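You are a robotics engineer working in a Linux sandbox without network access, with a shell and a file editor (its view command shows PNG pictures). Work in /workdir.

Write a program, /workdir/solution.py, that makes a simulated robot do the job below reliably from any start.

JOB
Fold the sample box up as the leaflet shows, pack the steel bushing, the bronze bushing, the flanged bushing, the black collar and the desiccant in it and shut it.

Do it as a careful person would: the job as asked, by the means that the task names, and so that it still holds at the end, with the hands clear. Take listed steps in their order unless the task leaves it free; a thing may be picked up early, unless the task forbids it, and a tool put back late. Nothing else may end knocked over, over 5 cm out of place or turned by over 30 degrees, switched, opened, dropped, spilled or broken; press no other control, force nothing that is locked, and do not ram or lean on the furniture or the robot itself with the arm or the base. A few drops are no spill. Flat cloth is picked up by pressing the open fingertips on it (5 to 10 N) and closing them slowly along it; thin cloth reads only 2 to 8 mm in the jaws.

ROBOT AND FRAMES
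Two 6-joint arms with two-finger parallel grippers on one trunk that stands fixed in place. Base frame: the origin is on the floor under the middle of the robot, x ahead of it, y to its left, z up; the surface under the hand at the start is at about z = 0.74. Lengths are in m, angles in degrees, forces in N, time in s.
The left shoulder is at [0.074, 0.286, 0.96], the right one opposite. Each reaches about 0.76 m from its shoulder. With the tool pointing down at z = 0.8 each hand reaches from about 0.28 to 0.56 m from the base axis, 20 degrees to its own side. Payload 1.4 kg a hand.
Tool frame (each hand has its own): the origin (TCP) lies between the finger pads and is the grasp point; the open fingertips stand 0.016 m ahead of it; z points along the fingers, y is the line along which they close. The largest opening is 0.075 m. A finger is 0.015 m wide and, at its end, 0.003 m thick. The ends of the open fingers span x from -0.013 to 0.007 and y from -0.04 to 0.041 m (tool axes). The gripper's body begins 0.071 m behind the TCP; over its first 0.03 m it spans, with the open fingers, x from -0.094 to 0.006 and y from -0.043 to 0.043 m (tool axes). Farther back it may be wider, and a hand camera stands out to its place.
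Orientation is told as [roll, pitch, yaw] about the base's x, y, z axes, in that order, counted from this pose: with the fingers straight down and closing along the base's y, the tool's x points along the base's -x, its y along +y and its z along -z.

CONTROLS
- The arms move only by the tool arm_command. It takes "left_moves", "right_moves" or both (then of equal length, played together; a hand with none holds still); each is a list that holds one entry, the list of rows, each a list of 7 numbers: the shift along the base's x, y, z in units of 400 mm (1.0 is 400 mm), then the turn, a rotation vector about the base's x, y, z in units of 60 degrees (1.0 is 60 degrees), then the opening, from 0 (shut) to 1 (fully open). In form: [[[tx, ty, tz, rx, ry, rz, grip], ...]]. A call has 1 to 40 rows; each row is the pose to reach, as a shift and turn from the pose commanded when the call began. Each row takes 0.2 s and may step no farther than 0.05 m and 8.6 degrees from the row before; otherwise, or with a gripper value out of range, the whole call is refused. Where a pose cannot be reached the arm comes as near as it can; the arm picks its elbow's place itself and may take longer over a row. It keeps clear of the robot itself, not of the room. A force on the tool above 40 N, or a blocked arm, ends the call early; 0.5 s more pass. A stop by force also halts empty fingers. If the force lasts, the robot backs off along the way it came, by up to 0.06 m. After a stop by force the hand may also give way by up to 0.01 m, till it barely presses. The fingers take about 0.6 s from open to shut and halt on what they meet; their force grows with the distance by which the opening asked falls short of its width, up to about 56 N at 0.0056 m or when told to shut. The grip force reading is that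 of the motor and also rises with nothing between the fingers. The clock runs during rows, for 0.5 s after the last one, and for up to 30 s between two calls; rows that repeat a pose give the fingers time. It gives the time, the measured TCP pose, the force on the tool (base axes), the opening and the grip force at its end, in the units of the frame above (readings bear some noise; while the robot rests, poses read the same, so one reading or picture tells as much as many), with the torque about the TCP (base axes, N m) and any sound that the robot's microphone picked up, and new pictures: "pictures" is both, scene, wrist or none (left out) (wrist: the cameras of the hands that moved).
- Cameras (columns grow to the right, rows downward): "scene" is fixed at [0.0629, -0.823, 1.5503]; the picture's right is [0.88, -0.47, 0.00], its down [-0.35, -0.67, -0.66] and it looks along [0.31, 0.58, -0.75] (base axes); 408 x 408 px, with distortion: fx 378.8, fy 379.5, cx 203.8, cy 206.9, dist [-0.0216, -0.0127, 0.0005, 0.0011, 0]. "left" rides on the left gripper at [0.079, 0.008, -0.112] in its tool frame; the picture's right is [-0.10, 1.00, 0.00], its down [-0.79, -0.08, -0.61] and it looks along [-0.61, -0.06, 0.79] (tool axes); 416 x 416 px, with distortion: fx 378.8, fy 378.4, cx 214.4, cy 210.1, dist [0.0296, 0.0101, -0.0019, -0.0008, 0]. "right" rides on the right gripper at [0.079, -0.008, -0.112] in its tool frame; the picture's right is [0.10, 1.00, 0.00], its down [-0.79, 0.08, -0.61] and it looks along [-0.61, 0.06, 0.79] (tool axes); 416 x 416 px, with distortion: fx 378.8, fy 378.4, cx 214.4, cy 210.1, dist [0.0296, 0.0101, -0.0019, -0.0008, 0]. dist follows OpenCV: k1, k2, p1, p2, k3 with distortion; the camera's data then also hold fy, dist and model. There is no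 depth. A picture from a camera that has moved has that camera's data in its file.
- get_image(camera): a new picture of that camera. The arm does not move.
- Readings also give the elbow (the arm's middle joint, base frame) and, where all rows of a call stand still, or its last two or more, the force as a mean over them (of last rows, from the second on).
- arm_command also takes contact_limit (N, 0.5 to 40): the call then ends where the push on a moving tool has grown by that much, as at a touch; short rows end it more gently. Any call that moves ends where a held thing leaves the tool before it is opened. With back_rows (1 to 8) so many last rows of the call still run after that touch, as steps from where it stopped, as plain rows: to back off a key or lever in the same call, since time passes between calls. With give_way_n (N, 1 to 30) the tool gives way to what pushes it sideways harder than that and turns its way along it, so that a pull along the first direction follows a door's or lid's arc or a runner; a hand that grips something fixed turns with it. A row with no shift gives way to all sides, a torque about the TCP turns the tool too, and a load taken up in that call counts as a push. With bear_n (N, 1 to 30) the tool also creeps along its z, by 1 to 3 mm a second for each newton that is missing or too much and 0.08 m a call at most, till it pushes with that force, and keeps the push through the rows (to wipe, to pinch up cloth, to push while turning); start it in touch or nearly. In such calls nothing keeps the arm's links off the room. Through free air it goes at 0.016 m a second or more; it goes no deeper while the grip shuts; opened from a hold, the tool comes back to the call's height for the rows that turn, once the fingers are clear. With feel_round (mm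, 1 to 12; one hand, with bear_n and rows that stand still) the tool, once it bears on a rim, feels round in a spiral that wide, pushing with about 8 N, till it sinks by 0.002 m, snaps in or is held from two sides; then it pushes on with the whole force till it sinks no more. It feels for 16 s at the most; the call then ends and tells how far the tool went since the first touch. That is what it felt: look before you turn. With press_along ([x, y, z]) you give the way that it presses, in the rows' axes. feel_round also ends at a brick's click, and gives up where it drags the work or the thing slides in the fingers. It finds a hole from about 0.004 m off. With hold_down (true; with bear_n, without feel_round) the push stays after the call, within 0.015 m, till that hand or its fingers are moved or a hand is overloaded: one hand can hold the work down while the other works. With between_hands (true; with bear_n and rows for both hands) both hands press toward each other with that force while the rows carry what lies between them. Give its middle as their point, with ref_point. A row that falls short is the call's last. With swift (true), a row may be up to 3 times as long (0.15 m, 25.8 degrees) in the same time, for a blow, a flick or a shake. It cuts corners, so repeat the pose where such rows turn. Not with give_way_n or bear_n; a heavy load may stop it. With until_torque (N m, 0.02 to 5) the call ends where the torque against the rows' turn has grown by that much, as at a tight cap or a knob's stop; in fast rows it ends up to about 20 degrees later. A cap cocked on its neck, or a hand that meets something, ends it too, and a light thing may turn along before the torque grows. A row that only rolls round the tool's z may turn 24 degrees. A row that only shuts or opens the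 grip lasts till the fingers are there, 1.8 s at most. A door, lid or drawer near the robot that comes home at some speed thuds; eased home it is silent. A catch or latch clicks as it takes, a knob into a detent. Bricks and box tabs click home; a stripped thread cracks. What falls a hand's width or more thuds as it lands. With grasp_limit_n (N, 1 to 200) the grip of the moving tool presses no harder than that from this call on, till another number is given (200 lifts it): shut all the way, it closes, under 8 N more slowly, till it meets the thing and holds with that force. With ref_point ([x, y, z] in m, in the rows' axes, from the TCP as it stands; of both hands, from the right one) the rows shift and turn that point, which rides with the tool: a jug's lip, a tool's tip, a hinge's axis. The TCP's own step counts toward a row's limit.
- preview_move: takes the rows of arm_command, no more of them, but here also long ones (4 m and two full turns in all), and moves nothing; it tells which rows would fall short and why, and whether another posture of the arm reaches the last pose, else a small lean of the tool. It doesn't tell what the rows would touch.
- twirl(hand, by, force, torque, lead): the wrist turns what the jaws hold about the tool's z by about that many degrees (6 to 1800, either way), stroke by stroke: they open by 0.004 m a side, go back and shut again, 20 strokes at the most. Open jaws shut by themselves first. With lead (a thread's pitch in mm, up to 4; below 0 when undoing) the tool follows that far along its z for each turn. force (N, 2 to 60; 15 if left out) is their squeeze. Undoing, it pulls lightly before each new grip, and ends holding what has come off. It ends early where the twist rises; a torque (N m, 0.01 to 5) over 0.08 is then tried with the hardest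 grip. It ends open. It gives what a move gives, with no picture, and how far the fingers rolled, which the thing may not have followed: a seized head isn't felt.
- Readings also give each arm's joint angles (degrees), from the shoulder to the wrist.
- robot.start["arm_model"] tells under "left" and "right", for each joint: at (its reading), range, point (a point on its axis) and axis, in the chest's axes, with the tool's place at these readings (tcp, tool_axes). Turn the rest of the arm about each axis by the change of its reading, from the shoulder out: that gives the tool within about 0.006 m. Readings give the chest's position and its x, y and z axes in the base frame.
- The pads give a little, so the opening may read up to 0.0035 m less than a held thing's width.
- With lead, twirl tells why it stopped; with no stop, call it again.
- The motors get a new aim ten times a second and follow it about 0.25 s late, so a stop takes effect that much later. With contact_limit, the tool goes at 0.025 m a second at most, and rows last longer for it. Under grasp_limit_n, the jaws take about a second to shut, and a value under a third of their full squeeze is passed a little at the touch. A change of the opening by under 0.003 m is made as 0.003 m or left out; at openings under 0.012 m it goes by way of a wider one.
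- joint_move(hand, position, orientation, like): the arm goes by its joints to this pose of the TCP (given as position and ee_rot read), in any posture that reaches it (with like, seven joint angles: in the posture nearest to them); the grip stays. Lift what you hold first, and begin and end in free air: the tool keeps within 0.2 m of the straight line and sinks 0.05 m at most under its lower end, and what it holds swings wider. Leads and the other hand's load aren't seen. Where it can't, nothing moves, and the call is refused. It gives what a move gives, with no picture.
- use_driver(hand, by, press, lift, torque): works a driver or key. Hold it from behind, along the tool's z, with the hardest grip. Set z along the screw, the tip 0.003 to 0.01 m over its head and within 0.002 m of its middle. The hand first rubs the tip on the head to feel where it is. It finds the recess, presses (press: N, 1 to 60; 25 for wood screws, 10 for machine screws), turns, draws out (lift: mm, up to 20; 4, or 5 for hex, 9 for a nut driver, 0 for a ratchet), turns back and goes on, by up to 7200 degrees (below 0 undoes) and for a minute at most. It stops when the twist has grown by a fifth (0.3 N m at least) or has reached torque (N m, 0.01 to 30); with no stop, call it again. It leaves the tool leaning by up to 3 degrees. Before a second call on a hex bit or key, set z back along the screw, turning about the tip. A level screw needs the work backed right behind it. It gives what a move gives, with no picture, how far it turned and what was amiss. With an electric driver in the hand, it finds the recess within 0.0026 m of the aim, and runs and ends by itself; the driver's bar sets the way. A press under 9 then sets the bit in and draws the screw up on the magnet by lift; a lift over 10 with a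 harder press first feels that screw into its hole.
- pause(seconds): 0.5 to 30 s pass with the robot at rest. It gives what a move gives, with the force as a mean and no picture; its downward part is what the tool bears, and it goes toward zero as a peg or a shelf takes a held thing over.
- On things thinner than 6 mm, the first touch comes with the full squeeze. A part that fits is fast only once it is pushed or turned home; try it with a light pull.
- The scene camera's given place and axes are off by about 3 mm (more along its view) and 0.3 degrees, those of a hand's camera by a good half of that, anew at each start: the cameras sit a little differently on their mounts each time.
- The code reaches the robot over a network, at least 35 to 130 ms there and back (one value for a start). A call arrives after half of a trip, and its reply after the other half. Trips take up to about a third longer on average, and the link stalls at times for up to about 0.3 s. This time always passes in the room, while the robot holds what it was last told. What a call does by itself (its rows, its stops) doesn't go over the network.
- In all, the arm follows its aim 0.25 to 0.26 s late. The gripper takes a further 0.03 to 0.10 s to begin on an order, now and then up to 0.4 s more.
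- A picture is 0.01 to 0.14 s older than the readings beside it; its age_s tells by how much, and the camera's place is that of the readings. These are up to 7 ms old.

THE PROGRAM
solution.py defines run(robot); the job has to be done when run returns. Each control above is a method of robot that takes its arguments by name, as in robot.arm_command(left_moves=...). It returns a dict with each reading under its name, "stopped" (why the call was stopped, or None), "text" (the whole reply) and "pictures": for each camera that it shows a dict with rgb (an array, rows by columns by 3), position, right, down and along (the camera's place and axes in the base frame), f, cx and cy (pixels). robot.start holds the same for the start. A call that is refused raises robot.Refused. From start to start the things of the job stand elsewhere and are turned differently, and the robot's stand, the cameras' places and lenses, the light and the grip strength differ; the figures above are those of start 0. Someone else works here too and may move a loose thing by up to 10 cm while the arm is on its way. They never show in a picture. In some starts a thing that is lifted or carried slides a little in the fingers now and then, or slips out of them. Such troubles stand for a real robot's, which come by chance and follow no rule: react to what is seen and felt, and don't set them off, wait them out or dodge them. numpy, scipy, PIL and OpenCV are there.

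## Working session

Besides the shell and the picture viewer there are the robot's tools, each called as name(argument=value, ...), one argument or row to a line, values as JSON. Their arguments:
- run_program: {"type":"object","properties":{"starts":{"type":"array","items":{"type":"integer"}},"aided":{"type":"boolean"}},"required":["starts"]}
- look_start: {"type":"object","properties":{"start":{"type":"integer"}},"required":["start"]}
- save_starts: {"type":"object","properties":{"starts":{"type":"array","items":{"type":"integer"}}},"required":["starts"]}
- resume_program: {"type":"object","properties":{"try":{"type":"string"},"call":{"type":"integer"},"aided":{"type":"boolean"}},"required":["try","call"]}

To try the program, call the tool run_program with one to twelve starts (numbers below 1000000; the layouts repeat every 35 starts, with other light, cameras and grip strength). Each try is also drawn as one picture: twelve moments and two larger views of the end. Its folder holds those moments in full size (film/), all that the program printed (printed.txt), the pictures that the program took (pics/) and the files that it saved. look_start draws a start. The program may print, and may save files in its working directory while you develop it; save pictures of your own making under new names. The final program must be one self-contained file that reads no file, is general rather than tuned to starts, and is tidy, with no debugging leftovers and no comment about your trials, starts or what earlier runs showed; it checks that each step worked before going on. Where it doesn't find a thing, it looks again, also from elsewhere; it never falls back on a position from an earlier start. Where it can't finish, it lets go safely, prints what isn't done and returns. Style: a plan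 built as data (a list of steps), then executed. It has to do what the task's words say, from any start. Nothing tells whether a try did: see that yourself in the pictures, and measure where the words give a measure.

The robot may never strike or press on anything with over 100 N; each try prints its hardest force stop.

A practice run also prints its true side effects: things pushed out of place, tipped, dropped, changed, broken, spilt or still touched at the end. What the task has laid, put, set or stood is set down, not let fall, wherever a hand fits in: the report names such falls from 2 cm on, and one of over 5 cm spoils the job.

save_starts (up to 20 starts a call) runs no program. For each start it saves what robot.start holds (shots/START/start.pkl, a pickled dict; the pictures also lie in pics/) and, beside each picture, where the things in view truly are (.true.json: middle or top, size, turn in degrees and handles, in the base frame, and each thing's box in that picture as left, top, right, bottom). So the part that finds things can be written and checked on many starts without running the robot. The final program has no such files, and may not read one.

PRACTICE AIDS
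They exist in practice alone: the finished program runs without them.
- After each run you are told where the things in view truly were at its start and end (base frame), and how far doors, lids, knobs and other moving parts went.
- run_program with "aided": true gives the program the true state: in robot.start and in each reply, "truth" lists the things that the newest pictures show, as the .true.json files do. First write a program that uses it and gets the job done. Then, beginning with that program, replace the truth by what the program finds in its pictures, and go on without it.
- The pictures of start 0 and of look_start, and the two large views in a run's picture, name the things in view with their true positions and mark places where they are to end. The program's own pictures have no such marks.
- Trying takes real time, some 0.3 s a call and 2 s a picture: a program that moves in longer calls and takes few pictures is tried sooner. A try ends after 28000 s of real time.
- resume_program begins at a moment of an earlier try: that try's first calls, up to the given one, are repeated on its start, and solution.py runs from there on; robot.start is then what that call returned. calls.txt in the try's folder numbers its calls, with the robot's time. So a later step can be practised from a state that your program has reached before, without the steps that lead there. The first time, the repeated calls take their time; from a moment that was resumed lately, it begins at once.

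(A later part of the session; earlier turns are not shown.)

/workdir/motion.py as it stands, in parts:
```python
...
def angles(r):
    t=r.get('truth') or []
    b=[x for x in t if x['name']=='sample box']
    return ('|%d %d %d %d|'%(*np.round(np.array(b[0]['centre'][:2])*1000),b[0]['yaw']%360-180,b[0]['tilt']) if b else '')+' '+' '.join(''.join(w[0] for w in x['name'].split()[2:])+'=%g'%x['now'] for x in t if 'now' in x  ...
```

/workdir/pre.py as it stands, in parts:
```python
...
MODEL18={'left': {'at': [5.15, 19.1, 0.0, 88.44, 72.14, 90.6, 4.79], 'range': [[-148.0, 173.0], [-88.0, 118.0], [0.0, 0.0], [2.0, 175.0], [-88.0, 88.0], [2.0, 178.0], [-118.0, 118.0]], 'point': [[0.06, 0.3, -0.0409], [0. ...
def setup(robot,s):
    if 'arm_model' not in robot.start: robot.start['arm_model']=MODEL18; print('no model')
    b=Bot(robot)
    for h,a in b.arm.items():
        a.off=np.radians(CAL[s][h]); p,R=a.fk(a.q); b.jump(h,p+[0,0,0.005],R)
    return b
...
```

```bash
cd /workdir && mkdir -p old && cp motion.py pre.py old/ && cat > p0_head.py <<'E'
import numpy as np
import cv2
from scipy.spatial.transform import Rotation as Rot

X, Y, Z = np.eye(3)
MM = 0.001
TABLE = 0.74
DOWN = np.diag([-1., 1, -1])
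TIP = np.array([0, 0, 0.016])
OPEN = 75.


class Trouble(Exception):
    """A step cannot go on."""


class Stopped(Trouble):
    """The robot ended a move early."""


def cos(deg): return np.cos(np.radians(deg))
def sin(deg): return np.sin(np.radians(deg))
def unit(v): return np.asarray(v, float) / np.linalg.norm(v)
def angle_of(x, y): return np.degrees(np.arctan2(y, x))
def rotvec(R): return Rot.from_matrix(R).as_rotvec()
def from_rpy(rpy): return Rot.from_euler('xyz', rpy, degrees=True).as_matrix() @ DOWN
def to_rpy(R): return Rot.from_matrix(R @ DOWN).as_euler('xyz', degrees=True)


def about(a, rad):
    """Rotation about the unit axis a."""
    K = np.array([[0, -a[2], a[1]], [a[2], 0, -a[0]], [-a[1], a[0], 0]])
    return np.eye(3) + np.sin(rad) * K + (1 - np.cos(rad)) * K @ K


def turn(axis, deg): return about(unit(axis), np.radians(deg))

E
cat > p1_arm.py <<'E'

# ---------------------------------------------------------------- arms

LAG = np.radians([0.3, 1.4, 0.9, 1.0, 0.9, 0.85])      # friction keeps a joint this far behind its aim
PLAY = np.radians([0.27, 0.06, 0, 0.2, 0.15, 0.3])     # backlash between motor and link
STIFF = np.array([80, 80, 80, 10, 10, 10.])            # N m per radian
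HULL = MM * np.array([(x, y, z) for x in (-94, 6) for y in (-43, 43) for z in (-87, -117)]
                     + [(x, y, z) for x in (70, 115) for y in (-25, 25) for z in (-110, -160)])


class Arm:
    """Kinematics of one arm. Poses are those of the point between the fingertips."""
    JOINTS = [0, 1, 3, 4, 5, 6]

    def __init__(self, start, hand):
        model, chest = start['arm_model'][hand], np.array(start['chest position'])
        pick = lambda key: np.array(model[key])[self.JOINTS]
        self.hand = hand
        self.zero, self.range = np.radians(pick('at')), np.radians(pick('range'))
        self.points = pick('point') + chest
        self.axes = np.array([unit(a) for a in pick('axis')])
        self.tcp = np.array(model['tcp']) + chest
        self.tool = Rot.from_matrix(np.array(model['tool_axes']).T).as_matrix()
        self.offset = np.zeros(6)
        self.q, self.side = self.zero.copy(), np.zeros(6)
        self.read(start)
        self.grip = self.width
        self.forget(self.q)

    def forget(self, aim):
        self.aim, self.goal, self.push, self.push_at = aim.copy(), None, np.zeros(3), 0.

    def chain(self, q):
        """TCP, tool axes, and each joint's point and axis."""
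        R, t, points, axes = np.eye(3), np.zeros(3), [], []
        for p, a, d in zip(self.points, self.axes, q - self.zero):
            points.append(R @ p + t)
            axes.append(R @ a)
            Q = about(a, d)
            t, R = t + R @ (p - Q @ p), R @ Q
        return R @ self.tcp + t, R @ self.tool, np.array(points), np.array(axes)

    def solve(self, tcp, R, q):
        """Joint angles near q for a TCP pose, and what is left of the error."""
        for _ in range(40):
            p, Q, points, axes = self.chain(q)
            e = np.r_[tcp - p, 0.2 * rotvec(R @ Q.T)]
            if np.linalg.norm(e) < 1e-5:
                break
            J = np.vstack([np.cross(axes, p - points).T, 0.2 * axes.T])
            d = np.linalg.solve(J.T @ J + 1e-5 * np.eye(6), J.T @ e)
            q = np.clip(q + d * min(1, 0.4 / np.abs(d).max()), *self.range.T)
        return q, np.linalg.norm(e)

    def read(self, reply):
        get = lambda key: reply[f'{self.hand}_{key}']
        q = self.solve(np.array(get('position')), from_rpy(get('ee_rot')),
                       np.radians(np.array(get('joint angles'))[self.JOINTS]))[0]
        self.side = np.clip(self.side + (q - self.q) / np.radians(0.3), -1, 1)
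        self.q, self.width, self.force = q, get('grip_width') / MM, np.array(get('contact_force'))

    def bias(self, q):
        """True minus read joint angles: the offsets and the wrist's sag under its own weight."""
        p, R, P, A = self.chain(q)
        moment = np.cross(6.9 * (p + R @ [-0.04, 0, -0.10] - P[3]) + 3.9 * (P[5] - P[3]) + 2.2 * (P[4] - P[3]), -Z)
        return self.offset + np.radians(1.0) * (A[3] @ moment) * np.eye(6)[3]

    def true_q(self):
        return self.q + self.bias(self.q) - PLAY * self.side

    def pose(self):
        p, R = self.chain(self.true_q())[:2]
        return p + R @ TIP, R

    def seed(self, p):
        """An elbow-up posture facing p."""
        d = p - self.points[0]
        return np.radians([angle_of(*d[:2]) * self.axes[0][2], 50, 70, 60, 90, 0])

    def reach(self, poses):
        """How many of the poses the arm can pass through, clear of its limits, its mount and the table."""
        q = self.seed(poses[0]['p'])
        for n, w in enumerate(poses):
            q, miss = self.solve(w['p'] - w['R'] @ TIP, w['R'], q)
            read = q - self.offset
            margin = np.minimum(read - self.range[:, 0], self.range[:, 1] - read).min()
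            wrist = np.linalg.norm((self.chain(q)[2][3] - self.points[0])[:2])
            low = (w['p'] + HULL @ w['R'].T)[:, 2].min()
            if miss > MM or margin < np.radians(4) or q[2] < np.radians(12) or wrist < 0.215 or low < TABLE + 0.008:
                return n
        return len(poses)

    def plan(self, way, step, twist):
        """Joint aims for way points. The aims lead by the friction lag and by the give that yields the push asked for."""
        p, R = self.goal or self.pose()
        grip, push, at = self.grip, self.push, self.push_at
        q = self.solve(p - R @ TIP, R, self.true_q())[0]
        read, side, rows = q - self.bias(q), self.side.copy(), []
        for w in way:
            p1, R1, grip1 = np.array(w.get('p', p), float), w.get('R', R), w.get('grip', grip)
            push1, at1 = np.array(w.get('push', push), float), w.get('at', at)
            d = rotvec(R1 @ R.T)
            n = int(np.ceil(max(w.get('rows', 1), np.linalg.norm(p1 - p) / step, np.degrees(np.linalg.norm(d)) / twist)))
            for f in np.arange(1, n + 1) / n:
                pk, Rk = p + (p1 - p) * f, Rot.from_rotvec(d * f).as_matrix() @ R
                q, miss = self.solve(pk - Rk @ TIP, Rk, q)
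                if miss > 2 * MM:
                    raise Trouble(f'the {self.hand} arm does not reach {pk.round(3)}')
                last, read = read, q - self.bias(q)
                side = np.clip(side + (read - last) / np.radians(0.1), -1, 1)
                points, axes = self.chain(q)[2:]
                torque = np.cross(axes, pk + Rk[:, 1] * (at + (at1 - at) * f) * MM - points) @ (push + (push1 - push) * f)
                rows.append((read + (LAG + PLAY) * side + torque / STIFF, grip + (grip1 - grip) * f if w.get('ramp') else grip1))
            p, R, grip, push, at = p1, R1, grip1, push1, at1
        self.goal, self.push, self.push_at, self.wanted = (p, R), push, at, read
        return rows

    def trim(self):
        """An aim that takes out what is left between the wanted and the read joint angles."""
        e, lead = self.wanted + PLAY * self.side - self.q, self.aim - self.q
        nudge = np.where(lead * e > 0, self.aim + e, self.q + e + LAG * np.sign(e))
        return [(np.where(np.abs(e) > np.radians(0.12), nudge, self.q + 0.5 * lead), self.grip)]


class Hand:
    """Moves one arm of the robot through way points: dicts of p, R, grip (mm), push (N), at (mm along the jaws), rows."""

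    def __init__(self, job, name):
        self.job, self.robot, self.name = job, job.robot, name
        self.arm = Arm(job.robot.start, name)

    def send(self, rows, **options):
        arm, fine, q0 = self.arm, [], self.arm.aim
        for q, grip in rows:
            q = np.clip(q, arm.range[:, 0] + 0.01, arm.range[:, 1] - 0.01)
            (p0, R0), (p1, R1) = arm.chain(q0)[:2], arm.chain(q)[:2]
            n = int(max(np.linalg.norm(p1 - p0) / 0.045, np.degrees(np.linalg.norm(rotvec(R1 @ R0.T))) / 8)) + 1
            fine += [(q0 + (q - q0) * k / n, grip) for k in range(1, n + 1)]
            q0 = q
        for i in range(0, len(fine), 40):
            p0, R0 = arm.chain(arm.aim)[:2]
            moves = []
            for q, grip in fine[i:i + 40]:
                p, R = arm.chain(q)[:2]
                moves.append([*((p - p0) / 0.4).tolist(), *(np.degrees(rotvec(R @ R0.T)) / 60).tolist(),
                              float(np.clip(grip / OPEN, 0, 1))])
            arm.aim, arm.grip = q, grip
            reply = self.job.take(self.robot.arm_command(**{self.name + '_moves': [moves]}, **options))
            cut = reply['stopped'] or next((reply[k] for k in reply if 'reach' in k), None)
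            if cut:
                arm.forget(arm.q)
                raise Stopped(cut)

    def move(self, *way, settle=0, step=0.03, twist=6, **options):
        self.send(self.arm.plan(way, step, twist), **options)
        for _ in range(settle):
            self.send(self.arm.trim())

    def anchor(self):
        """Makes the commanded pose known again, by a small absolute move."""
        arm = self.arm
        p, R = arm.chain(arm.q)[:2]
        p = p + 5 * MM * Z
        self.job.take(self.robot.joint_move(hand=self.name, position=p.tolist(), orientation=to_rpy(R).tolist()))
        arm.forget(arm.solve(p, R, arm.q)[0])

    def travel(self, w, height=0.085, settle=0):
        """Goes to a way point by the joints, with the fingertips at least so high on the way."""
        arm = self.arm
        p, R = arm.goal or arm.pose()
        if p[2] < TABLE + height - 0.003:
            self.move(dict(p=[p[0], p[1], TABLE + height], push=[0, 0, 0]))
        over = np.array([*w['p'][:2], max(w['p'][2], TABLE + height)])
        q0, (q1, miss) = arm.true_q(), arm.solve(over - w['R'] @ TIP, w['R'], arm.seed(over))
        if miss > 2 * MM:
            raise Trouble(f'the {self.name} arm does not reach {over.round(3)}')
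        way = []
        for f in np.linspace(0, 1, int(np.abs(q1 - q0).max() / 0.25) + 2)[1:]:
            p, R = arm.chain(q0 + (q1 - q0) * f)[:2]
            p = p + R @ TIP
            way.append(dict(p=[p[0], p[1], max(p[2], TABLE + height)], R=R, grip=w.get('grip', arm.grip)))
        self.move(*way, w, step=0.04, twist=7.5, settle=settle)

    def wait(self, seconds):
        self.job.take(self.robot.pause(seconds=seconds))

E
cat > p2_box.py <<'E'

# ---------------------------------------------------------------- the box

CARD = 3.


def whole(half):
    return half + [(-x, y) for x, y in half[::-1]]


# name: parent, a point of the hinge, the way out from it, outline; in mm on the flat blank, +y toward the front wall
PANELS = {
    'base': (None, None, None, whole([(96.5, -81.6), (96.5, 81.6)])),
    'front': ('base', (0, 81.6), (0, 1), whole([(96.5, 81.6), (96.5, 128.6)])),
    'top': ('front', (0, 128.6), (0, 1), whole([(94, 128.6), (94, 135.4)])),
    'inner': ('top', (0, 135.4), (0, 1),
              whole([(94, 135.4), (91.5, 181.5), (71, 181.5), (68, 185), (38, 185), (35, 181.5)])),
    'back': ('base', (0, -81.6), (0, -1), whole([(96.5, -128.8), (96.5, -81.6)])),
    'lid': ('back', (0, -128.8), (0, -1), whole([(91.9, -281.5), (91.9, -128.8)])),
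    'flap': ('lid', (0, -281.5), (0, -1), whole([(75, -320), (88, -281.5)])),
}
for _side, _s in (('near', -1), ('far', 1)):
    for _name, _parent, _hinge, _out, _outline in (
            ('side', 'base', (96.5, 0), (1, 0), [(96.5, -78.2), (143.8, -78.2), (143.8, 78.2), (96.5, 78.2)]),
            ('front ear', _side + ' side', (120.5, 78.2), (0, 1), [(99, 78.2), (142, 78.2), (142, 118), (131, 136.5), (99, 136.5)]),
            ('back ear', _side + ' side', (120.5, -78.2), (0, -1), [(99, -131.5), (131, -131.5), (142, -114), (142, -78.2), (99, -78.2)]),
            ('wing', 'lid', (91.9, -219), (1, 0), [(91.9, -275), (130, -259), (130, -179), (122, -161), (110, -146), (91.9, -134)])):
        PANELS[f'{_side} {_name}'] = (_parent, (_s * _hinge[0], _hinge[1]), (_s * _out[0], _out[1]),
                                      [(_s * x, y) for x, y in _outline[::_s]])
HINGES = [name for name in PANELS if name != 'base']


class Box:
    """Where the box lies and how far each hinge is folded (degrees)."""

    def __init__(self):
        self.origin, self.yaw = np.array([0, 0, TABLE]), 0.
        self.angle = dict.fromkeys(HINGES, 0.)

    @property
    def R(self):
        return turn(Z, self.yaw)

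    def at(self, *p):
        """A point given in mm in the box's axes."""
        return self.origin + self.R @ np.ravel(p) * MM

    def frames(self, **angles):
        """For each panel, the turn and shift that take points of the flat blank (m) to the room."""
        out = {'base': (self.R, self.origin)}
        for name in HINGES:
            parent, hinge, way, _ = PANELS[name]
            R, t = out[parent]
            h = np.array([*hinge, CARD / 2]) * MM
            Q = turn(np.cross([*way, 0], Z), angles.get(name.replace(' ', '_'), self.angle[name]))
            out[name] = (R @ Q, t + R @ (h - Q @ h))
        return out

E
cat > dev.py <<'E'

np.set_printoptions(precision=1,suppress=True,linewidth=200)
TN={'right side':'near side','left side':'far side','right front ear':'near front ear','left front ear':'far front ear','right back ear':'near back ear','left back ear':'far back ear','front wall':'front','wall top':'top','inner wall':'inner','back wall':'back','lid':'lid','right lid wing':'near wing','left lid wing':'far wing','lid flap':'flap'}
SHORT={'near side':'ns','far side':'fs','near front ear':'nfe','far front ear':'ffe','near back ear':'nbe','far back ear':'fbe','front':'fr','top':'top','inner':'in','back':'bk','lid':'lid','near wing':'nw','far wing':'fw','flap':'fl'}
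CAL={18:{'left':[0.1,0.59,-1.28,1.05,0.35,1.37],'right':[-1.06,0.85,-1.47,2.03,-0.98,2.88]},12:{'left':[-0.85,1.38,-1.34,1.77,-0.36,-0.48],'right':[0.73,0.64,-0.98,1.36,3.39,0.41]}}
def truth_into(box,things):
    d={x['name']:x for x in things or []}; seen=[]
    for k,v in TN.items():
        if 'sample box '+k in d: box.angle[v]=d['sample box '+k]['now']; seen.append(v)
    if 'sample box' not in d: return seen
    box.tilt=d['sample box']['tilt']; A=[[0,0]];B=[d['sample box']['centre'][:2]]
    for k,v in {'back wall':[0,-.0816],'front wall':[0,.0816],'right side':[-.0965,0],'left side':[.0965,0]}.items():
        if 'sample box '+k in d: A.append(v);B.append(d['sample box '+k]['pivot'][:2])
    A=np.array(A)@[1,1j];B=np.array(B)@[1,1j]
    r=np.sum((B-B.mean())*np.conj(A-A.mean())) if len(A)>2 else np.exp(1j*np.radians(d['sample box']['yaw']-180))
    r/=abs(r); t=B.mean()-r*A.mean(); box.origin=np.array([t.real,t.imag,TABLE]); box.yaw=np.degrees(np.angle(r))
    return seen
def state(box,names=None):
    return '|%.0f %.0f %.1f %d| '%(*box.origin[:2]*1000,box.yaw,getattr(box,'tilt',0))+' '.join('%s=%.0f'%(SHORT[k],box.angle[k]) for k in (names or HINGES) if names or abs(box.angle[k])>1.5)
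E
grep -n "MODEL18=" old/pre.py | cut -d: -f2- >> dev.py
cat > p4_job.py <<'E'

class Job:
    def __init__(self, robot, cal=18):
        self.robot = robot
        if 'arm_model' not in robot.start: robot.start['arm_model']=MODEL18
        self.hands = {h: Hand(self, h) for h in ('left', 'right')}
        self.left, self.right = self.hands.values()
        self.box = Box()
        self.take(robot.start)
        for h in self.hands.values():
            h.arm.offset = np.radians(CAL[cal][h.name])
            h.anchor()

    def take(self, reply):
        self.last = reply
        for hand in self.hands.values():
            hand.arm.read(reply)
        self.seen = truth_into(self.box, reply.get('truth'))
        for k in reply:
            if 'sound' in k or 'heard' in k: print('!!', k, reply[k])
        return reply

    def look(self, cam='wrist'):
        self.right.send([(self.right.arm.aim, self.right.arm.grip)], pictures=cam)

    def show(self, tag, *names):
        a = self.right.arm
        print(tag, 't%.0f w%.1f' % (self.last['time_s'], a.width), 'F%d,%d,%d' % tuple(a.force), state(self.box, names))


def drag(job, x, y):
    hand, box = job.right, job.box
    for _ in range(5):
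        shift, spin = np.array([x, y, TABLE]) - box.origin, -box.yaw
        if abs(shift[0]) < 0.006 and abs(shift[1]) < 0.012 and abs(spin) < 3:
            return
        spot = np.array([-20, -50, CARD])
        p0, p1 = box.at(spot), np.array([x, y, TABLE]) + spot * MM
        p1 = p0 + 1.12 * (p1 - p0)
        R0, R1 = box.R @ DOWN, turn(Z, box.yaw + 1.15 * spin) @ DOWN
        hand.travel(dict(p=p0 + 0.008 * Z, R=R0, grip=OPEN), height=0.05, settle=1)
        hand.move(dict(p=p0), dict(push=-12 * Z, at=0, rows=2), dict(push=-12 * Z + 6 * unit(p1 - p0)), dict(p=p1, R=R1), step=0.012, twist=3)
        hand.move(dict(push=[0, 0, 0]), dict(p=p1 + 0.07 * Z))
        job.look()
        job.show('drag')


class Crease:
    """Folds up a panel that lies on the table. x runs outward from the hinge, z up, in mm; roll leans the hand inward."""

    def __init__(self, job, names, hinge, out, length):
        self.job, self.hand, self.box = job, job.right, job.box
        self.names, self.length = names, length
        self.hinge, self.out = np.array([*hinge, 0.]), np.array([*out, 0.])
        self.along = np.cross(self.out, Z)
        self.camera, self.pitch, self.shift = 1, 0, np.zeros(3)

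    @property
    def angle(self):
        return sum(self.box.angle[n] for n in self.names)

    def fix(self):
        self.origin, self.axes = self.box.at(self.hinge), self.box.R

    def free(self, x, z, roll):
        """The middle between the fingertips at x, z."""
        down = self.out * sin(roll) - Z * cos(roll)
        side = self.along * self.camera
        R = self.axes @ np.array([side, np.cross(down, side), down]).T @ turn(Y, self.pitch)
        return dict(p=self.origin + self.axes @ (self.out * x + Z * (z + 5.5 * abs(sin(self.pitch)))) * MM, R=R, push=[0, 0, 0])

    def planted(self, inset, roll, width, press, up=0):
        """The inner fingertip presses on the card, inset from the hinge."""
        w = self.free(-inset + width / 2 * cos(roll), CARD + up + width / 2 * sin(roll), roll)
        return dict(w, push=-press * Z, at=self.camera * width / 2)

    def choose(self, poses, pitches):
        best = []
        for self.pitch in pitches:
            for self.camera in (1, -1):
                best.append((self.hand.arm.reach(poses()), -len(best), self.pitch, self.camera))
        n, _, self.pitch, self.camera = max(best)
        return n

    def span(self, angle, inset, roll):
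        """The opening at which the outer finger touches the panel's edge."""
        return (self.length * cos(angle) + inset) * cos(roll) + (self.length * sin(angle) - CARD) * sin(roll)

    def prise(self, roll, press=15, squeeze=12):
        hand, L, start = self.hand, self.length, self.angle
        self.fix()
        roll0 = -3 if start < 20 else min(roll, np.degrees(np.arcsin(max(0, L * sin(start) - 18) / OPEN)))
        inset = min(58, (69 - self.span(start, 0, roll0)) / cos(roll0))
        poses = lambda: [self.planted(inset, 0, OPEN, 0, 70), self.planted(inset, roll0, OPEN, 0), self.planted(inset, roll, 55, 0)]
        if self.choose(poses, (0, 8, -8, 16, -16)) < 3:
            raise Trouble('no reach')
        hand.travel(dict(self.planted(inset, roll0, OPEN, 0, 15), grip=OPEN), settle=2)
        hand.move(dict(self.planted(inset, roll0, OPEN, 0, 2), rows=3),
                  dict(push=-press * Z, at=self.camera * OPEN / 2 * (0.5 if roll0 < 0 else 1), rows=3))
        deep = max(0, (L * sin(start) - CARD) * cos(roll0) - (inset + L * cos(start)) * sin(roll0))
        hand.move(dict(p=self.planted(inset, roll0, self.span(start, inset, roll0), 0)['p'], grip=self.span(80, inset, roll) - 1, rows=3),
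                  dict(rows=2), grasp_limit_n=squeeze)
        way = []
        for angle in np.arange(start + 4, 180, 4):
            edge = np.array([inset + L * cos(angle), L * sin(angle) - CARD])
            width = np.sqrt(edge @ edge - deep ** 2)
            lean = angle_of(*edge) - angle_of(width, deep)
            if lean > roll:
                break
            way.append(self.planted(inset, lean, width, press))
        hand.move(*way)
        for _ in range(6):
            width = hand.arm.width
            hand.move(dict(self.planted(inset, roll, width, press), rows=2))
            if width - hand.arm.width < 1:
                break
        top = self.angle
        hand.move(dict(self.planted(inset, roll * 0.8, OPEN, press), grip=OPEN, ramp=True, rows=5), dict(push=[0, 0, 0], rows=2),
                  self.planted(inset, 0, OPEN, 0, 70))
        self.job.look()
        self.job.show('prise %d c%d p%d top %.0f' % (roll, self.camera, self.pitch, top), *self.names)

    def bend(self, roll, hold=10, squeeze=25):
        hand, L, start = self.hand, self.length, self.angle
        self.fix()
        bite = min(L * 0.45, L * sin(start) - 5)
        radius = L - bite - 2
        gap = lambda a: max(0, bite * cos(a) / sin(a)) + CARD / sin(a)
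        rise = lambda a: self.free(L * cos(a) - gap(a) / 2, L * sin(a) - bite, 0)
        lean = lambda a: self.free(-radius * sin(a), radius * cos(a), a)
        rolls = np.arange(3, roll + 1, 3)
        n = self.choose(lambda: [dict(rise(start), p=rise(start)['p'] * [1, 1, 0] + (TABLE + 0.085) * Z), rise(start), rise(90)] + [lean(a) for a in rolls], (0, 8, -8, 16, -16)) - 3
        if n < 8:
            raise Trouble('no reach')
        first = rise(start)
        hand.travel(dict(first, p=first['p'] + (bite + 8) * MM * Z, grip=min(OPEN, gap(start) + 24)), settle=1)
        hand.move(dict(first, rows=3), settle=1)
        hand.move(dict(grip=0, rows=5), grasp_limit_n=squeeze)
        hand.move(*[dict(rise(a), rows=2) for a in np.linspace(start, 90, 6)[1:]], dict(rows=2))
        hand.move(*[lean(a) for a in rolls[:n]])
        hand.wait(hold)
        top = self.angle
        hand.move(*[lean(a) for a in rolls[:n][::-2]], lean(-5))
        hand.move(dict(grip=40, rows=3), self.free(0, 80, 0))
        self.job.look()
        self.job.show('bend %d c%d p%d top %.0f' % (rolls[n - 1], self.camera, self.pitch, top), *self.names)

    def fold(self, roll=54, hold=10):
        for _ in range(6):
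            if self.angle * self.length > 20 * 47:
                break
            self.prise(14 if self.angle < 4 else 30)
        self.bend(roll, hold)


def guard(f):
    def run(robot):
        try: f(robot)
        except Trouble as e: print('ERR', str(e)[:300])
    return run
E
cat > mk.sh <<'E'
cat p0_head.py p1_arm.py p2_box.py dev.py p4_job.py $1 > solution.py; echo 'run=guard(run)' >> solution.py
E
cat > e1.py <<'E'
def run(robot):
    job=Job(robot)
    job.left.travel(dict(p=np.array([0.33,0.36,0.88]),R=DOWN))
    drag(job,0.41,-0.2)
    Crease(job,['near side'],(-96.5,0),(-1,0),47.3).fold()
    Crease(job,['far side'],(96.5,0),(1,0),47.3).fold()
    job.look('both'); job.show('end')
E
sh mk.sh e1.py; python3 -c "exec(open('solution.py').read())"
```

```text
(no output)
```

run_program(
  starts=[18],
  aided=true,
)

```text
start 18: the program ran to its end; ended at 244 s after 144 calls; force stops 0; side effects: none; picture: runs/027_start18/film.png
truly, at the start (base frame, m): sample box middle [0.44, -0.05, 0.741], turned 172.0 degrees; steel bushing middle [0.452, 0.182, 0.75], turned -140.0 degrees; sample box inside top [0.439, -0.052, 0.743], turned 172.0 degrees; bronze bushing middle [0.378, 0.263, 0.75], turned -98.0 degrees; flanged bushing middle [0.555, 0.176, 0.75], turned 108.0 degrees; black collar middle [0.534, 0.37, 0.748], turned 83.0 degrees; desiccant middle [0.618, 0.286, 0.75], turned -32.0 degrees; sample box right side middle [0.321, -0.034, 0.741], turned to 0.0 degrees (shut 90.0, open 0.0); sample box right front ear middle [0.336, 0.073, 0.741], turned to -0.0 degrees (shut 90.0, open 0.0); sample box right back ear middle [0.306, -0.137, 0.741], turned to 0.0 degrees (shut 90.0, open 0.0); sample box inner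 wall middle [0.461, 0.107, 0.741], turned to 0.0 degrees (shut 90.0, open 0.0); sample box front wall middle [0.454, 0.054, 0.741], turned to -0.0 degrees (shut 90.0, open 0.0); sample box wall top middle [0.458, 0.081, 0.741], turned to -0.0 degrees (shut 90.0, open 0.0); sample box back wall middle [0.425, -0.154, 0.741], turned to -0.0 degrees (shut 90.0, open 0.0); sample box right lid wing middle [0.302, -0.241, 0.741], turned to 0.0 degrees (shut 90.0, open 0.0); sample box lid middle [0.411, -0.253, 0.741], turned to 0.0 degrees (shut 90.0, open 0.0)
truly, at the end (base frame, m): sample box middle [0.373, -0.191, 0.741], turned -180.0 degrees; steel bushing middle [0.452, 0.182, 0.75], turned -140.0 degrees; sample box inside top [0.373, -0.193, 0.743], turned -180.0 degrees; bronze bushing middle [0.378, 0.263, 0.75], turned -98.0 degrees; flanged bushing middle [0.555, 0.176, 0.75], turned 108.0 degrees; black collar middle [0.534, 0.37, 0.748], turned 83.0 degrees; desiccant middle [0.618, 0.286, 0.75], turned -32.0 degrees; sample box left side middle [0.493, -0.191, 0.745], turned to 7.8 degrees (shut 90.0, open 0.0); sample box left back ear middle [0.493, -0.296, 0.745], turned to 0.5 degrees (shut 90.0, open 0.0); sample box left front ear middle [0.493, -0.084, 0.745], turned to 0.4 degrees (shut 90.0, open 0.0); sample box front wall middle [0.373, -0.086, 0.742], turned to 0.2 degrees (shut 90.0, open 0.0); sample box back wall middle [0.373, -0.297, 0.742], turned to 0.0 degrees (shut 90.0, open 0.0); sample box wall top middle [0.373, -0.059, 0.742], turned to 0.0 degrees (shut 90.0, open 0.0); sample box inner wall middle [0.373, -0.033, 0.742], turned to -0.0 degrees (shut 90.0, open 0.0); sample box right side middle [0.272, -0.192, 0.765], turned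 to 78.3 degrees (shut 90.0, open 0.0); sample box left lid wing middle [0.483, -0.4, 0.742], turned to 0.5 degrees (shut 90.0, open 0.0)
truly, parts that move: sample box right side turns from 90 (shut) to 0 (open) degrees: 0 at the start, 0 to 133.8 on the way, 78.3 at the end; sample box right front ear turns from 90 (shut) to 0 (open) degrees: -0 at the start, -0.2 to -0 on the way, -0.2 at the end; sample box right back ear turns from 90 (shut) to 0 (open) degrees: 0 at the start, -0.1 to 0.3 on the way, -0.1 at the end; sample box inner wall turns from 90 (shut) to 0 (open) degrees: 0 at the start, 0 to 0 on the way, -0 at the end; sample box front wall turns from 90 (shut) to 0 (open) degrees: -0 at the start, -0 to 0.6 on the way, 0.2 at the end; sample box wall top turns from 90 (shut) to 0 (open) degrees: -0 at the start, -0 to -0 on the way, 0 at the end; sample box back wall turns from 90 (shut) to 0 (open) degrees: -0 at the start, -0 to 0.2 on the way, 0 at the end; sample box right lid wing turns from 90 (shut) to 0 (open) degrees: 0 at the start, 0 to 0.2 on the way, 0.2 at the end
drag t13 w74.9 F0,0,-2 |407 -185 -6.1 0| 
drag t19 w74.9 F-1,0,-2 |411 -203 -3.2 0| 
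drag t25 w74.9 F0,0,-2 |414 -199 -2.3 0| 
prise 14 c1 p0 top 4 t43 w74.9 F3,0,-1 |412 -199 -2.2 0| ns=4
prise 30 c1 p0 top 4 t58 w74.9 F3,0,0 |411 -199 -2.1 0| ns=4
prise 30 c1 p0 top 11 t74 w74.9 F4,0,0 |412 -199 -2.1 0| ns=11
prise 30 c1 p0 top 48 t89 w74.9 F3,0,0 |416 -199 -2.5 0| ns=20
bend 45 c1 p8 top 134 t119 w40.2 F0,0,-3 |409 -199 -3.4 0| ns=79
prise 14 c1 p0 top 5 t138 w74.9 F-7,-2,0 |408 -199 -2.9 0| fs=5
prise 30 c1 p0 top 5 t153 w74.9 F-8,-1,0 |400 -196 -2.1 0| fs=5
prise 30 c1 p0 top 6 t168 w74.9 F-7,-2,0 |402 -194 -2.3 0| fs=6
prise 30 c1 p0 top 7 t182 w74.9 F-8,-1,0 |395 -194 -1.8 0| fs=7
prise 30 c1 p0 top 7 t197 w74.9 F-7,-1,0 |383 -193 -0.3 0| fs=7
prise 30 c1 p0 top 5 t212 w74.9 F-5,-2,0 |378 -191 -0.0 0| fs=5
bend 54 c1 p0 top 8 t243 w40.2 F5,1,0 |373 -191 0.2 0| fs=8
end t244 w40.2 F4,2,0 |373 -191 0.2 0| ns=78 fs=8
```

```bash
cd /workdir && sed -n '68,100p' runs/027_start18/calls.txt | cut -c1-150
```

```text
68 112.6 s pause
69 116.0 s arm_command
70 118.0 s arm_command
71 118.7 s arm_command
72 119.5 s arm_command
73 125.5 s arm_command
74 126.3 s arm_command
75 127.0 s arm_command
76 128.8 s arm_command
77 130.4 s arm_command
78 133.3 s arm_command
79 134.3 s arm_command
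80 137.0 s arm_command
81 137.7 s arm_command
82 138.5 s arm_command
83 139.7 s arm_command
84 140.5 s arm_command
85 141.3 s arm_command
86 143.1 s arm_command
87 145.2 s arm_command
88 148.1 s arm_command
89 149.1 s arm_command
90 152.2 s arm_command
91 153.0 s arm_command
92 153.8 s arm_command
93 154.9 s arm_command
94 156.0 s arm_command
95 157.0 s arm_command
96 158.7 s arm_command
97 160.3 s arm_command
98 163.1 s arm_command
99 164.0 s arm_command
100 167.0 s arm_command
```

```bash
cd /workdir && cat >> dev.py <<'E'
def tips(c):
    a=c.hand.arm; p,R=a.pose(); o=c.box.at(c.hinge); B=c.box.R; out=B@c.out
    f=lambda s:((p+R[:,1]*s*c.camera*a.width/2000-o)@out*1000,(p+R[:,1]*s*c.camera*a.width/2000-o)[2]*1000)
    return 'th%.1f w%.1f g%.0f f1(%.1f %.1f) f2(%.1f %.1f) roll%.1f box%.0f'%(c.angle,a.width,c.job.last['right_grasp_force'],*f(1),*f(-1),np.degrees(np.arcsin(R[:,2]@out)),(o-c.origin)@out*1000)
E
cat > e1.py <<'E'
def run(robot):
    job=Job(robot); job.look('both')
    c=Crease(job,['far side'],(96.5,0),(1,0),47.3); hand=job.right; L=47.3
    for rep in range(2):
        c.fix(); start=c.angle; roll0=-3; inset=69-c.span(start,0,roll0); press=15
        hand.travel(dict(c.planted(inset, roll0, OPEN, 0, 15), grip=OPEN), settle=2); print('over',tips(c))
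        hand.move(dict(c.planted(inset, roll0, OPEN, 0, 2), rows=3)); print('down',tips(c))
        hand.move(dict(push=-press * Z, at=c.camera * OPEN / 4, rows=3),pictures='wrist'); print('press',tips(c))
        hand.move(dict(p=c.planted(inset, roll0, c.span(start, inset, roll0), 0)['p'], grip=40, rows=3),dict(rows=2), grasp_limit_n=12,pictures='wrist'); print('shut',tips(c))
        for angle in np.arange(start+4,30,5):
            edge = np.array([inset + L * cos(angle), L * sin(angle) - CARD])
            hand.move(c.planted(inset, angle_of(*edge), np.linalg.norm(edge), press),pictures='wrist' if angle<15 else None); print('%.0f'%angle_of(*edge),tips(c))
        hand.move(dict(grip=OPEN,rows=3),dict(push=[0,0,0]),c.planted(inset,0,OPEN,0,70)); job.look(); print('up',tips(c))
E
sh mk.sh e1.py
```

```text
(no output)
```

resume_program(
  try="027_start18",
  call=71,
  aided=true,
)

```text
start 18: the program crashed; ended at 134 s after 12 calls; force stops 0; side effects: ship box is still touched; ship box left side is still touched; picture: runs/028_start18/film.png
truly, at the start (base frame, m): sample box middle [0.44, -0.05, 0.741], turned 172.0 degrees; steel bushing middle [0.452, 0.182, 0.75], turned -140.0 degrees; sample box inside top [0.439, -0.052, 0.743], turned 172.0 degrees; bronze bushing middle [0.378, 0.263, 0.75], turned -98.0 degrees; flanged bushing middle [0.555, 0.176, 0.75], turned 108.0 degrees; black collar middle [0.534, 0.37, 0.748], turned 83.0 degrees; desiccant middle [0.618, 0.286, 0.75], turned -32.0 degrees; sample box right side middle [0.321, -0.034, 0.741], turned to 0.0 degrees (shut 90.0, open 0.0); sample box right front ear middle [0.336, 0.073, 0.741], turned to -0.0 degrees (shut 90.0, open 0.0); sample box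 right back ear middle [0.306, -0.137, 0.741], turned to 0.0 degrees (shut 90.0, open 0.0); sample box inner wall middle [0.461, 0.107, 0.741], turned to 0.0 degrees (shut 90.0, open 0.0); sample box front wall middle [0.454, 0.054, 0.741], turned to -0.0 degrees (shut 90.0, open 0.0); sample box wall top middle [0.458, 0.081, 0.741], turned to -0.0 degrees (shut 90.0, open 0.0); sample box back wall middle [0.425, -0.154, 0.741], turned to -0.0 degrees (shut 90.0, open 0.0); sample box right lid wing middle [0.302, -0.241, 0.741], turned to 0.0 degrees (shut 90.0, open 0.0); sample box lid middle [0.411, -0.253, 0.741], turned to 0.0 degrees (shut 90.0, open 0.0)
truly, at the end (base frame, m): sample box middle [0.411, -0.199, 0.741], turned 177.0 degrees; steel bushing middle [0.452, 0.182, 0.75], turned -140.0 degrees; sample box inside top [0.411, -0.2, 0.743], turned 177.0 degrees; bronze bushing middle [0.378, 0.263, 0.75], turned -98.0 degrees; flanged bushing middle [0.555, 0.176, 0.75], turned 108.0 degrees; black collar middle [0.534, 0.37, 0.748], turned 83.0 degrees; desiccant middle [0.618, 0.286, 0.75], turned -32.0 degrees; sample box left side middle [0.531, -0.206, 0.746], turned to 12.2 degrees (shut 90.0, open 0.0); sample box left front ear middle [0.537, -0.098, 0.747], turned to 0.5 degrees (shut 90.0, open 0.0); sample box left back ear middle [0.524, -0.31, 0.747], turned to 0.3 degrees (shut 90.0, open 0.0); sample box front wall middle [0.417, -0.094, 0.742], turned to 0.5 degrees (shut 90.0, open 0.0); sample box back wall middle [0.405, -0.304, 0.741], turned to 0.1 degrees (shut 90.0, open 0.0); sample box wall top middle [0.419, -0.067, 0.742], turned to 0.0 degrees (shut 90.0, open 0.0); sample box inner wall middle [0.42, -0.04, 0.742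], turned to 0.0 degrees (shut 90.0, open 0.0); sample box right side middle [0.31, -0.193, 0.765], turned to 79.2 degrees (shut 90.0, open 0.0); sample box left lid wing middle [0.509, -0.413, 0.742], turned to 0.5 degrees (shut 90.0, open 0.0)
truly, parts that move: sample box right side turns from 90 (shut) to 0 (open) degrees: 0 at the start, 0 to 133.8 on the way, 79.2 at the end; sample box right front ear turns from 90 (shut) to 0 (open) degrees: -0 at the start, -0.2 to -0 on the way, -0.2 at the end; sample box right back ear turns from 90 (shut) to 0 (open) degrees: 0 at the start, -0.1 to 0.3 on the way, -0.1 at the end; sample box inner wall turns from 90 (shut) to 0 (open) degrees: 0 at the start, 0 to 0 on the way, 0 at the end; sample box front wall turns from 90 (shut) to 0 (open) degrees: -0 at the start, -0 to 0.6 on the way, 0.5 at the end; sample box wall top turns from 90 (shut) to 0 (open) degrees: -0 at the start, -0 to -0 on the way, 0 at the end; sample box back wall turns from 90 (shut) to 0 (open) degrees: -0 at the start, -0 to 0.2 on the way, 0.1 at the end; sample box right lid wing turns from 90 (shut) to 0 (open) degrees: 0 at the start, 0 to 0.2 on the way, 0.2 at the end
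over th1.2 w74.9 g0 f1(-20.5 16.0) f2(54.4 12.2) roll-2.8 box0
down th1.2 w74.9 g0 f1(-21.9 4.5) f2(52.9 0.9) roll-2.8 box0
press th1.2 w74.5 g0 f1(-21.8 0.7) f2(52.6 -2.8) roll-2.7 box0
shut th1.7 w64.0 g10 f1(-18.8 0.5) f2(45.1 -1.9) roll-2.1 box2
1 th7.0 w64.0 g8 f1(-19.5 1.0) f2(44.5 2.6) roll1.5 box2
5 th12.1 w63.6 g7 f1(-19.4 1.3) f2(44.0 6.8) roll5.0 box2
Traceback (most recent call last):
  File "solution.py", line 463, in run
    try: f(robot)
         ~^^^^^^^
  File "solution.py", line 477, in run
    hand.move(c.planted(inset, angle_of(*edge), np.linalg.norm(edge), press),pictures='wrist' if angle<15 else None); print('%.0f'%angle_of(*edge),tips(c))
    ~~~~~~~~~^^^^^^^^^^^^^^^^^^^^^^^^^^^^^^^^^^^^^^^^^^^^^^^^^^^^^^^^^^^^^^^^^^^^^^^^^^^^^^^^^^^^^^^^^^^^^^^^^^^^^^^
  File "solution.py", line 192, in move
    self.send(self.arm.plan(way, step, twist), **options)
    ~~~~~~~~~^^^^^^^^^^^^^^^^^^^^^^^^^^^^^^^^^^^^^^^^^^^^
  File "solution.py", line 185, in send
    reply = self.job.take(self.robot.arm_command(**{self.name + '_moves': [moves]}, **options))
                          ~~~~~~~~~~~~~~~~~~~~~~^^^^^^^^^^^^^^^^^^^^^^^^^^^^^^^^^^^^^^^^^^^^^^
Refused: pictures must be both, scene, wrist or none
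```

```bash
cd /workdir && sed -i "s/else None)/else 'none')/" e1.py && sh mk.sh e1.py
```

```text
(no output)
```

resume_program(
  try="027_start18",
  call=71,
  aided=true,
)

```text
start 18: the program ran to its end; ended at 155 s after 30 calls; force stops 0; side effects: none; picture: runs/029_start18/film.png
truly, at the start (base frame, m): sample box middle [0.44, -0.05, 0.741], turned 172.0 degrees; steel bushing middle [0.452, 0.182, 0.75], turned -140.0 degrees; sample box inside top [0.439, -0.052, 0.743], turned 172.0 degrees; bronze bushing middle [0.378, 0.263, 0.75], turned -98.0 degrees; flanged bushing middle [0.555, 0.176, 0.75], turned 108.0 degrees; black collar middle [0.534, 0.37, 0.748], turned 83.0 degrees; desiccant middle [0.618, 0.286, 0.75], turned -32.0 degrees; sample box right side middle [0.321, -0.034, 0.741], turned to 0.0 degrees (shut 90.0, open 0.0); sample box right front ear middle [0.336, 0.073, 0.741], turned to -0.0 degrees (shut 90.0, open 0.0); sample box right back ear middle [0.306, -0.137, 0.741], turned to 0.0 degrees (shut 90.0, open 0.0); sample box inner wall middle [0.461, 0.107, 0.741], turned to 0.0 degrees (shut 90.0, open 0.0); sample box front wall middle [0.454, 0.054, 0.741], turned to -0.0 degrees (shut 90.0, open 0.0); sample box wall top middle [0.458, 0.081, 0.741], turned to -0.0 degrees (shut 90.0, open 0.0); sample box back wall middle [0.425, -0.154, 0.741], turned to -0.0 degrees (shut 90.0, open 0.0); sample box right lid wing middle [0.302, -0.241, 0.741], turned to 0.0 degrees (shut 90.0, open 0.0); sample box lid middle [0.411, -0.253, 0.741], turned to 0.0 degrees (shut 90.0, open 0.0)
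truly, at the end (base frame, m): sample box middle [0.405, -0.198, 0.741], turned 177.0 degrees; steel bushing middle [0.452, 0.182, 0.75], turned -140.0 degrees; sample box inside top [0.405, -0.2, 0.743], turned 177.0 degrees; bronze bushing middle [0.378, 0.263, 0.75], turned -98.0 degrees; black collar middle [0.534, 0.37, 0.748], turned 83.0 degrees; desiccant middle [0.618, 0.286, 0.75], turned -32.0 degrees; sample box left side middle [0.525, -0.204, 0.743], turned to 3.7 degrees (shut 90.0, open 0.0); sample box left back ear middle [0.519, -0.309, 0.743], turned to 0.3 degrees (shut 90.0, open 0.0); sample box left front ear middle [0.53, -0.097, 0.743], turned to 0.5 degrees (shut 90.0, open 0.0); sample box front wall middle [0.411, -0.093, 0.742], turned to 0.3 degrees (shut 90.0, open 0.0); sample box back wall middle [0.4, -0.303, 0.741], turned to -0.0 degrees (shut 90.0, open 0.0); sample box wall top middle [0.412, -0.066, 0.742], turned to 0.0 degrees (shut 90.0, open 0.0); sample box inner wall middle [0.413, -0.04, 0.742], turned to -0.0 degrees (shut 90.0, open 0.0); sample box right side middle [0.304, -0.193, 0.765], turned to 78.8 degrees (shut 90.0, open 0.0); sample box left lid wing middle [0.504, -0.412, 0.742], turned to 0.5 degrees (shut 90.0, open 0.0); sample box right back ear middle [0.299, -0.298, 0.764], turned to -0.1 degrees (shut 90.0, open 0.0)
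truly, parts that move: sample box right side turns from 90 (shut) to 0 (open) degrees: 0 at the start, 0 to 79.3 on the way, 78.8 at the end; sample box right front ear turns from 90 (shut) to 0 (open) degrees: -0 at the start, -0.2 to -0 on the way, -0.2 at the end; sample box right back ear turns from 90 (shut) to 0 (open) degrees: 0 at the start, -0.1 to 0 on the way, -0.1 at the end; sample box inner wall turns from 90 (shut) to 0 (open) degrees: 0 at the start, 0 to 0 on the way, -0 at the end; sample box front wall turns from 90 (shut) to 0 (open) degrees: -0 at the start, -0 to 0.6 on the way, 0.3 at the end; sample box wall top turns from 90 (shut) to 0 (open) degrees: -0 at the start, -0 to -0 on the way, 0 at the end; sample box back wall turns from 90 (shut) to 0 (open) degrees: -0 at the start, -0 to 0.1 on the way, -0 at the end; sample box right lid wing turns from 90 (shut) to 0 (open) degrees: 0 at the start, 0 to 0.2 on the way, 0.2 at the end
over th1.2 w74.9 g0 f1(-19.7 16.7) f2(55.2 13.1) roll-2.7 box0
down th1.2 w74.9 g0 f1(-23.8 5.3) f2(51.0 0.6) roll-3.6 box0
press th1.2 w74.5 g0 f1(-23.9 1.7) f2(50.5 -2.7) roll-3.4 box0
shut th1.8 w62.4 g8 f1(-17.2 0.5) f2(45.1 -2.0) roll-2.3 box0
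1 th6.8 w62.0 g7 f1(-17.5 1.1) f2(44.5 2.4) roll1.3 box0
5 th10.9 w56.9 g10 f1(-12.5 1.2) f2(44.1 6.4) roll5.3 box-1
8 th14.8 w56.9 g8 f1(-12.9 1.1) f2(43.4 9.3) roll8.3 box-1
11 th19.0 w56.6 g7 f1(-13.2 1.1) f2(42.3 12.4) roll11.5 box-1
15 th2.6 w43.3 g0 f1(-10.4 1.1) f2(31.4 12.1) roll14.8 box-1
up th2.6 w74.9 g0 f1(-20.4 72.7) f2(54.5 72.0) roll-0.5 box-4
over th2.6 w74.9 g0 f1(-18.5 15.9) f2(56.4 12.9) roll-2.2 box0
down th2.6 w74.9 g0 f1(-22.8 4.3) f2(52.0 0.5) roll-2.9 box0
press th2.6 w74.5 g0 f1(-22.5 1.0) f2(51.9 -2.7) roll-2.9 box0
shut th2.6 w64.4 g8 f1(-19.5 0.6) f2(44.8 -2.2) roll-2.5 box2
2 th9.0 w62.4 g11 f1(-17.3 0.9) f2(45.0 3.9) roll2.8 box1
5 th13.1 w62.0 g9 f1(-17.9 1.1) f2(43.8 7.2) roll5.6 box1
9 th18.2 w61.6 g7 f1(-18.1 0.9) f2(42.7 10.8) roll9.2 box1
12 th3.7 w51.1 g0 f1(-15.5 1.1) f2(34.4 12.0) roll12.3 box1
16 th3.7 w41.0 g0 f1(-15.4 1.1) f2(24.2 11.6) roll14.8 box2
up th3.7 w74.9 g0 f1(-24.1 72.3) f2(50.8 71.2) roll-0.8 box-0
```

```bash
cd /workdir && cat > e1.py <<'E'
def run(robot):
    job=Job(robot); job.look('both'); hand=job.right
    for names,H,out,L,press,G in ((['far side'],(96.5,0),(1,0),47.3,24,18),(['top','inner'],(0,132),(0,1),49.5,24,18),(['flap'],(0,-281.5),(0,-1),38.5,24,18)):
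        c=Crease(job,names,H,out,L); c.fix(); start=c.angle; roll0=-3; inset=69-c.span(start,0,roll0)
        c.choose(lambda:[c.planted(inset,0,OPEN,0,70),c.planted(inset,30,OPEN,0)],(0,8,-8))
        hand.travel(dict(c.planted(inset, roll0, OPEN, 0, 15), grip=OPEN), settle=2); job.look()
        hand.move(dict(c.planted(inset, roll0, OPEN, 0, 2), rows=3),dict(push=-press * Z, at=c.camera * OPEN / 4, rows=3)); print('press',tips(c),hand.arm.force)
        hand.move(dict(p=c.planted(inset, roll0, c.span(start, inset, roll0), 0)['p'], grip=30, rows=3),dict(rows=2), grasp_limit_n=G); print('shut',tips(c))
        for angle in [15,19,23,27,31,35,40,45,50,56]:
            edge = np.array([inset + L * cos(angle), L * sin(angle) - CARD])
            hand.move(dict(c.planted(inset, angle_of(*edge), np.linalg.norm(edge), press),rows=3),dict(rows=10)); print(angle,tips(c),hand.arm.force)
            if hand.arm.width<np.linalg.norm(edge)-22: break
        hand.move(dict(grip=OPEN,rows=3),dict(push=[0,0,0]),c.planted(inset,0,OPEN,0,70)); job.look(); print('up',tips(c))
E
sh mk.sh e1.py
```

```text
(no output)
```

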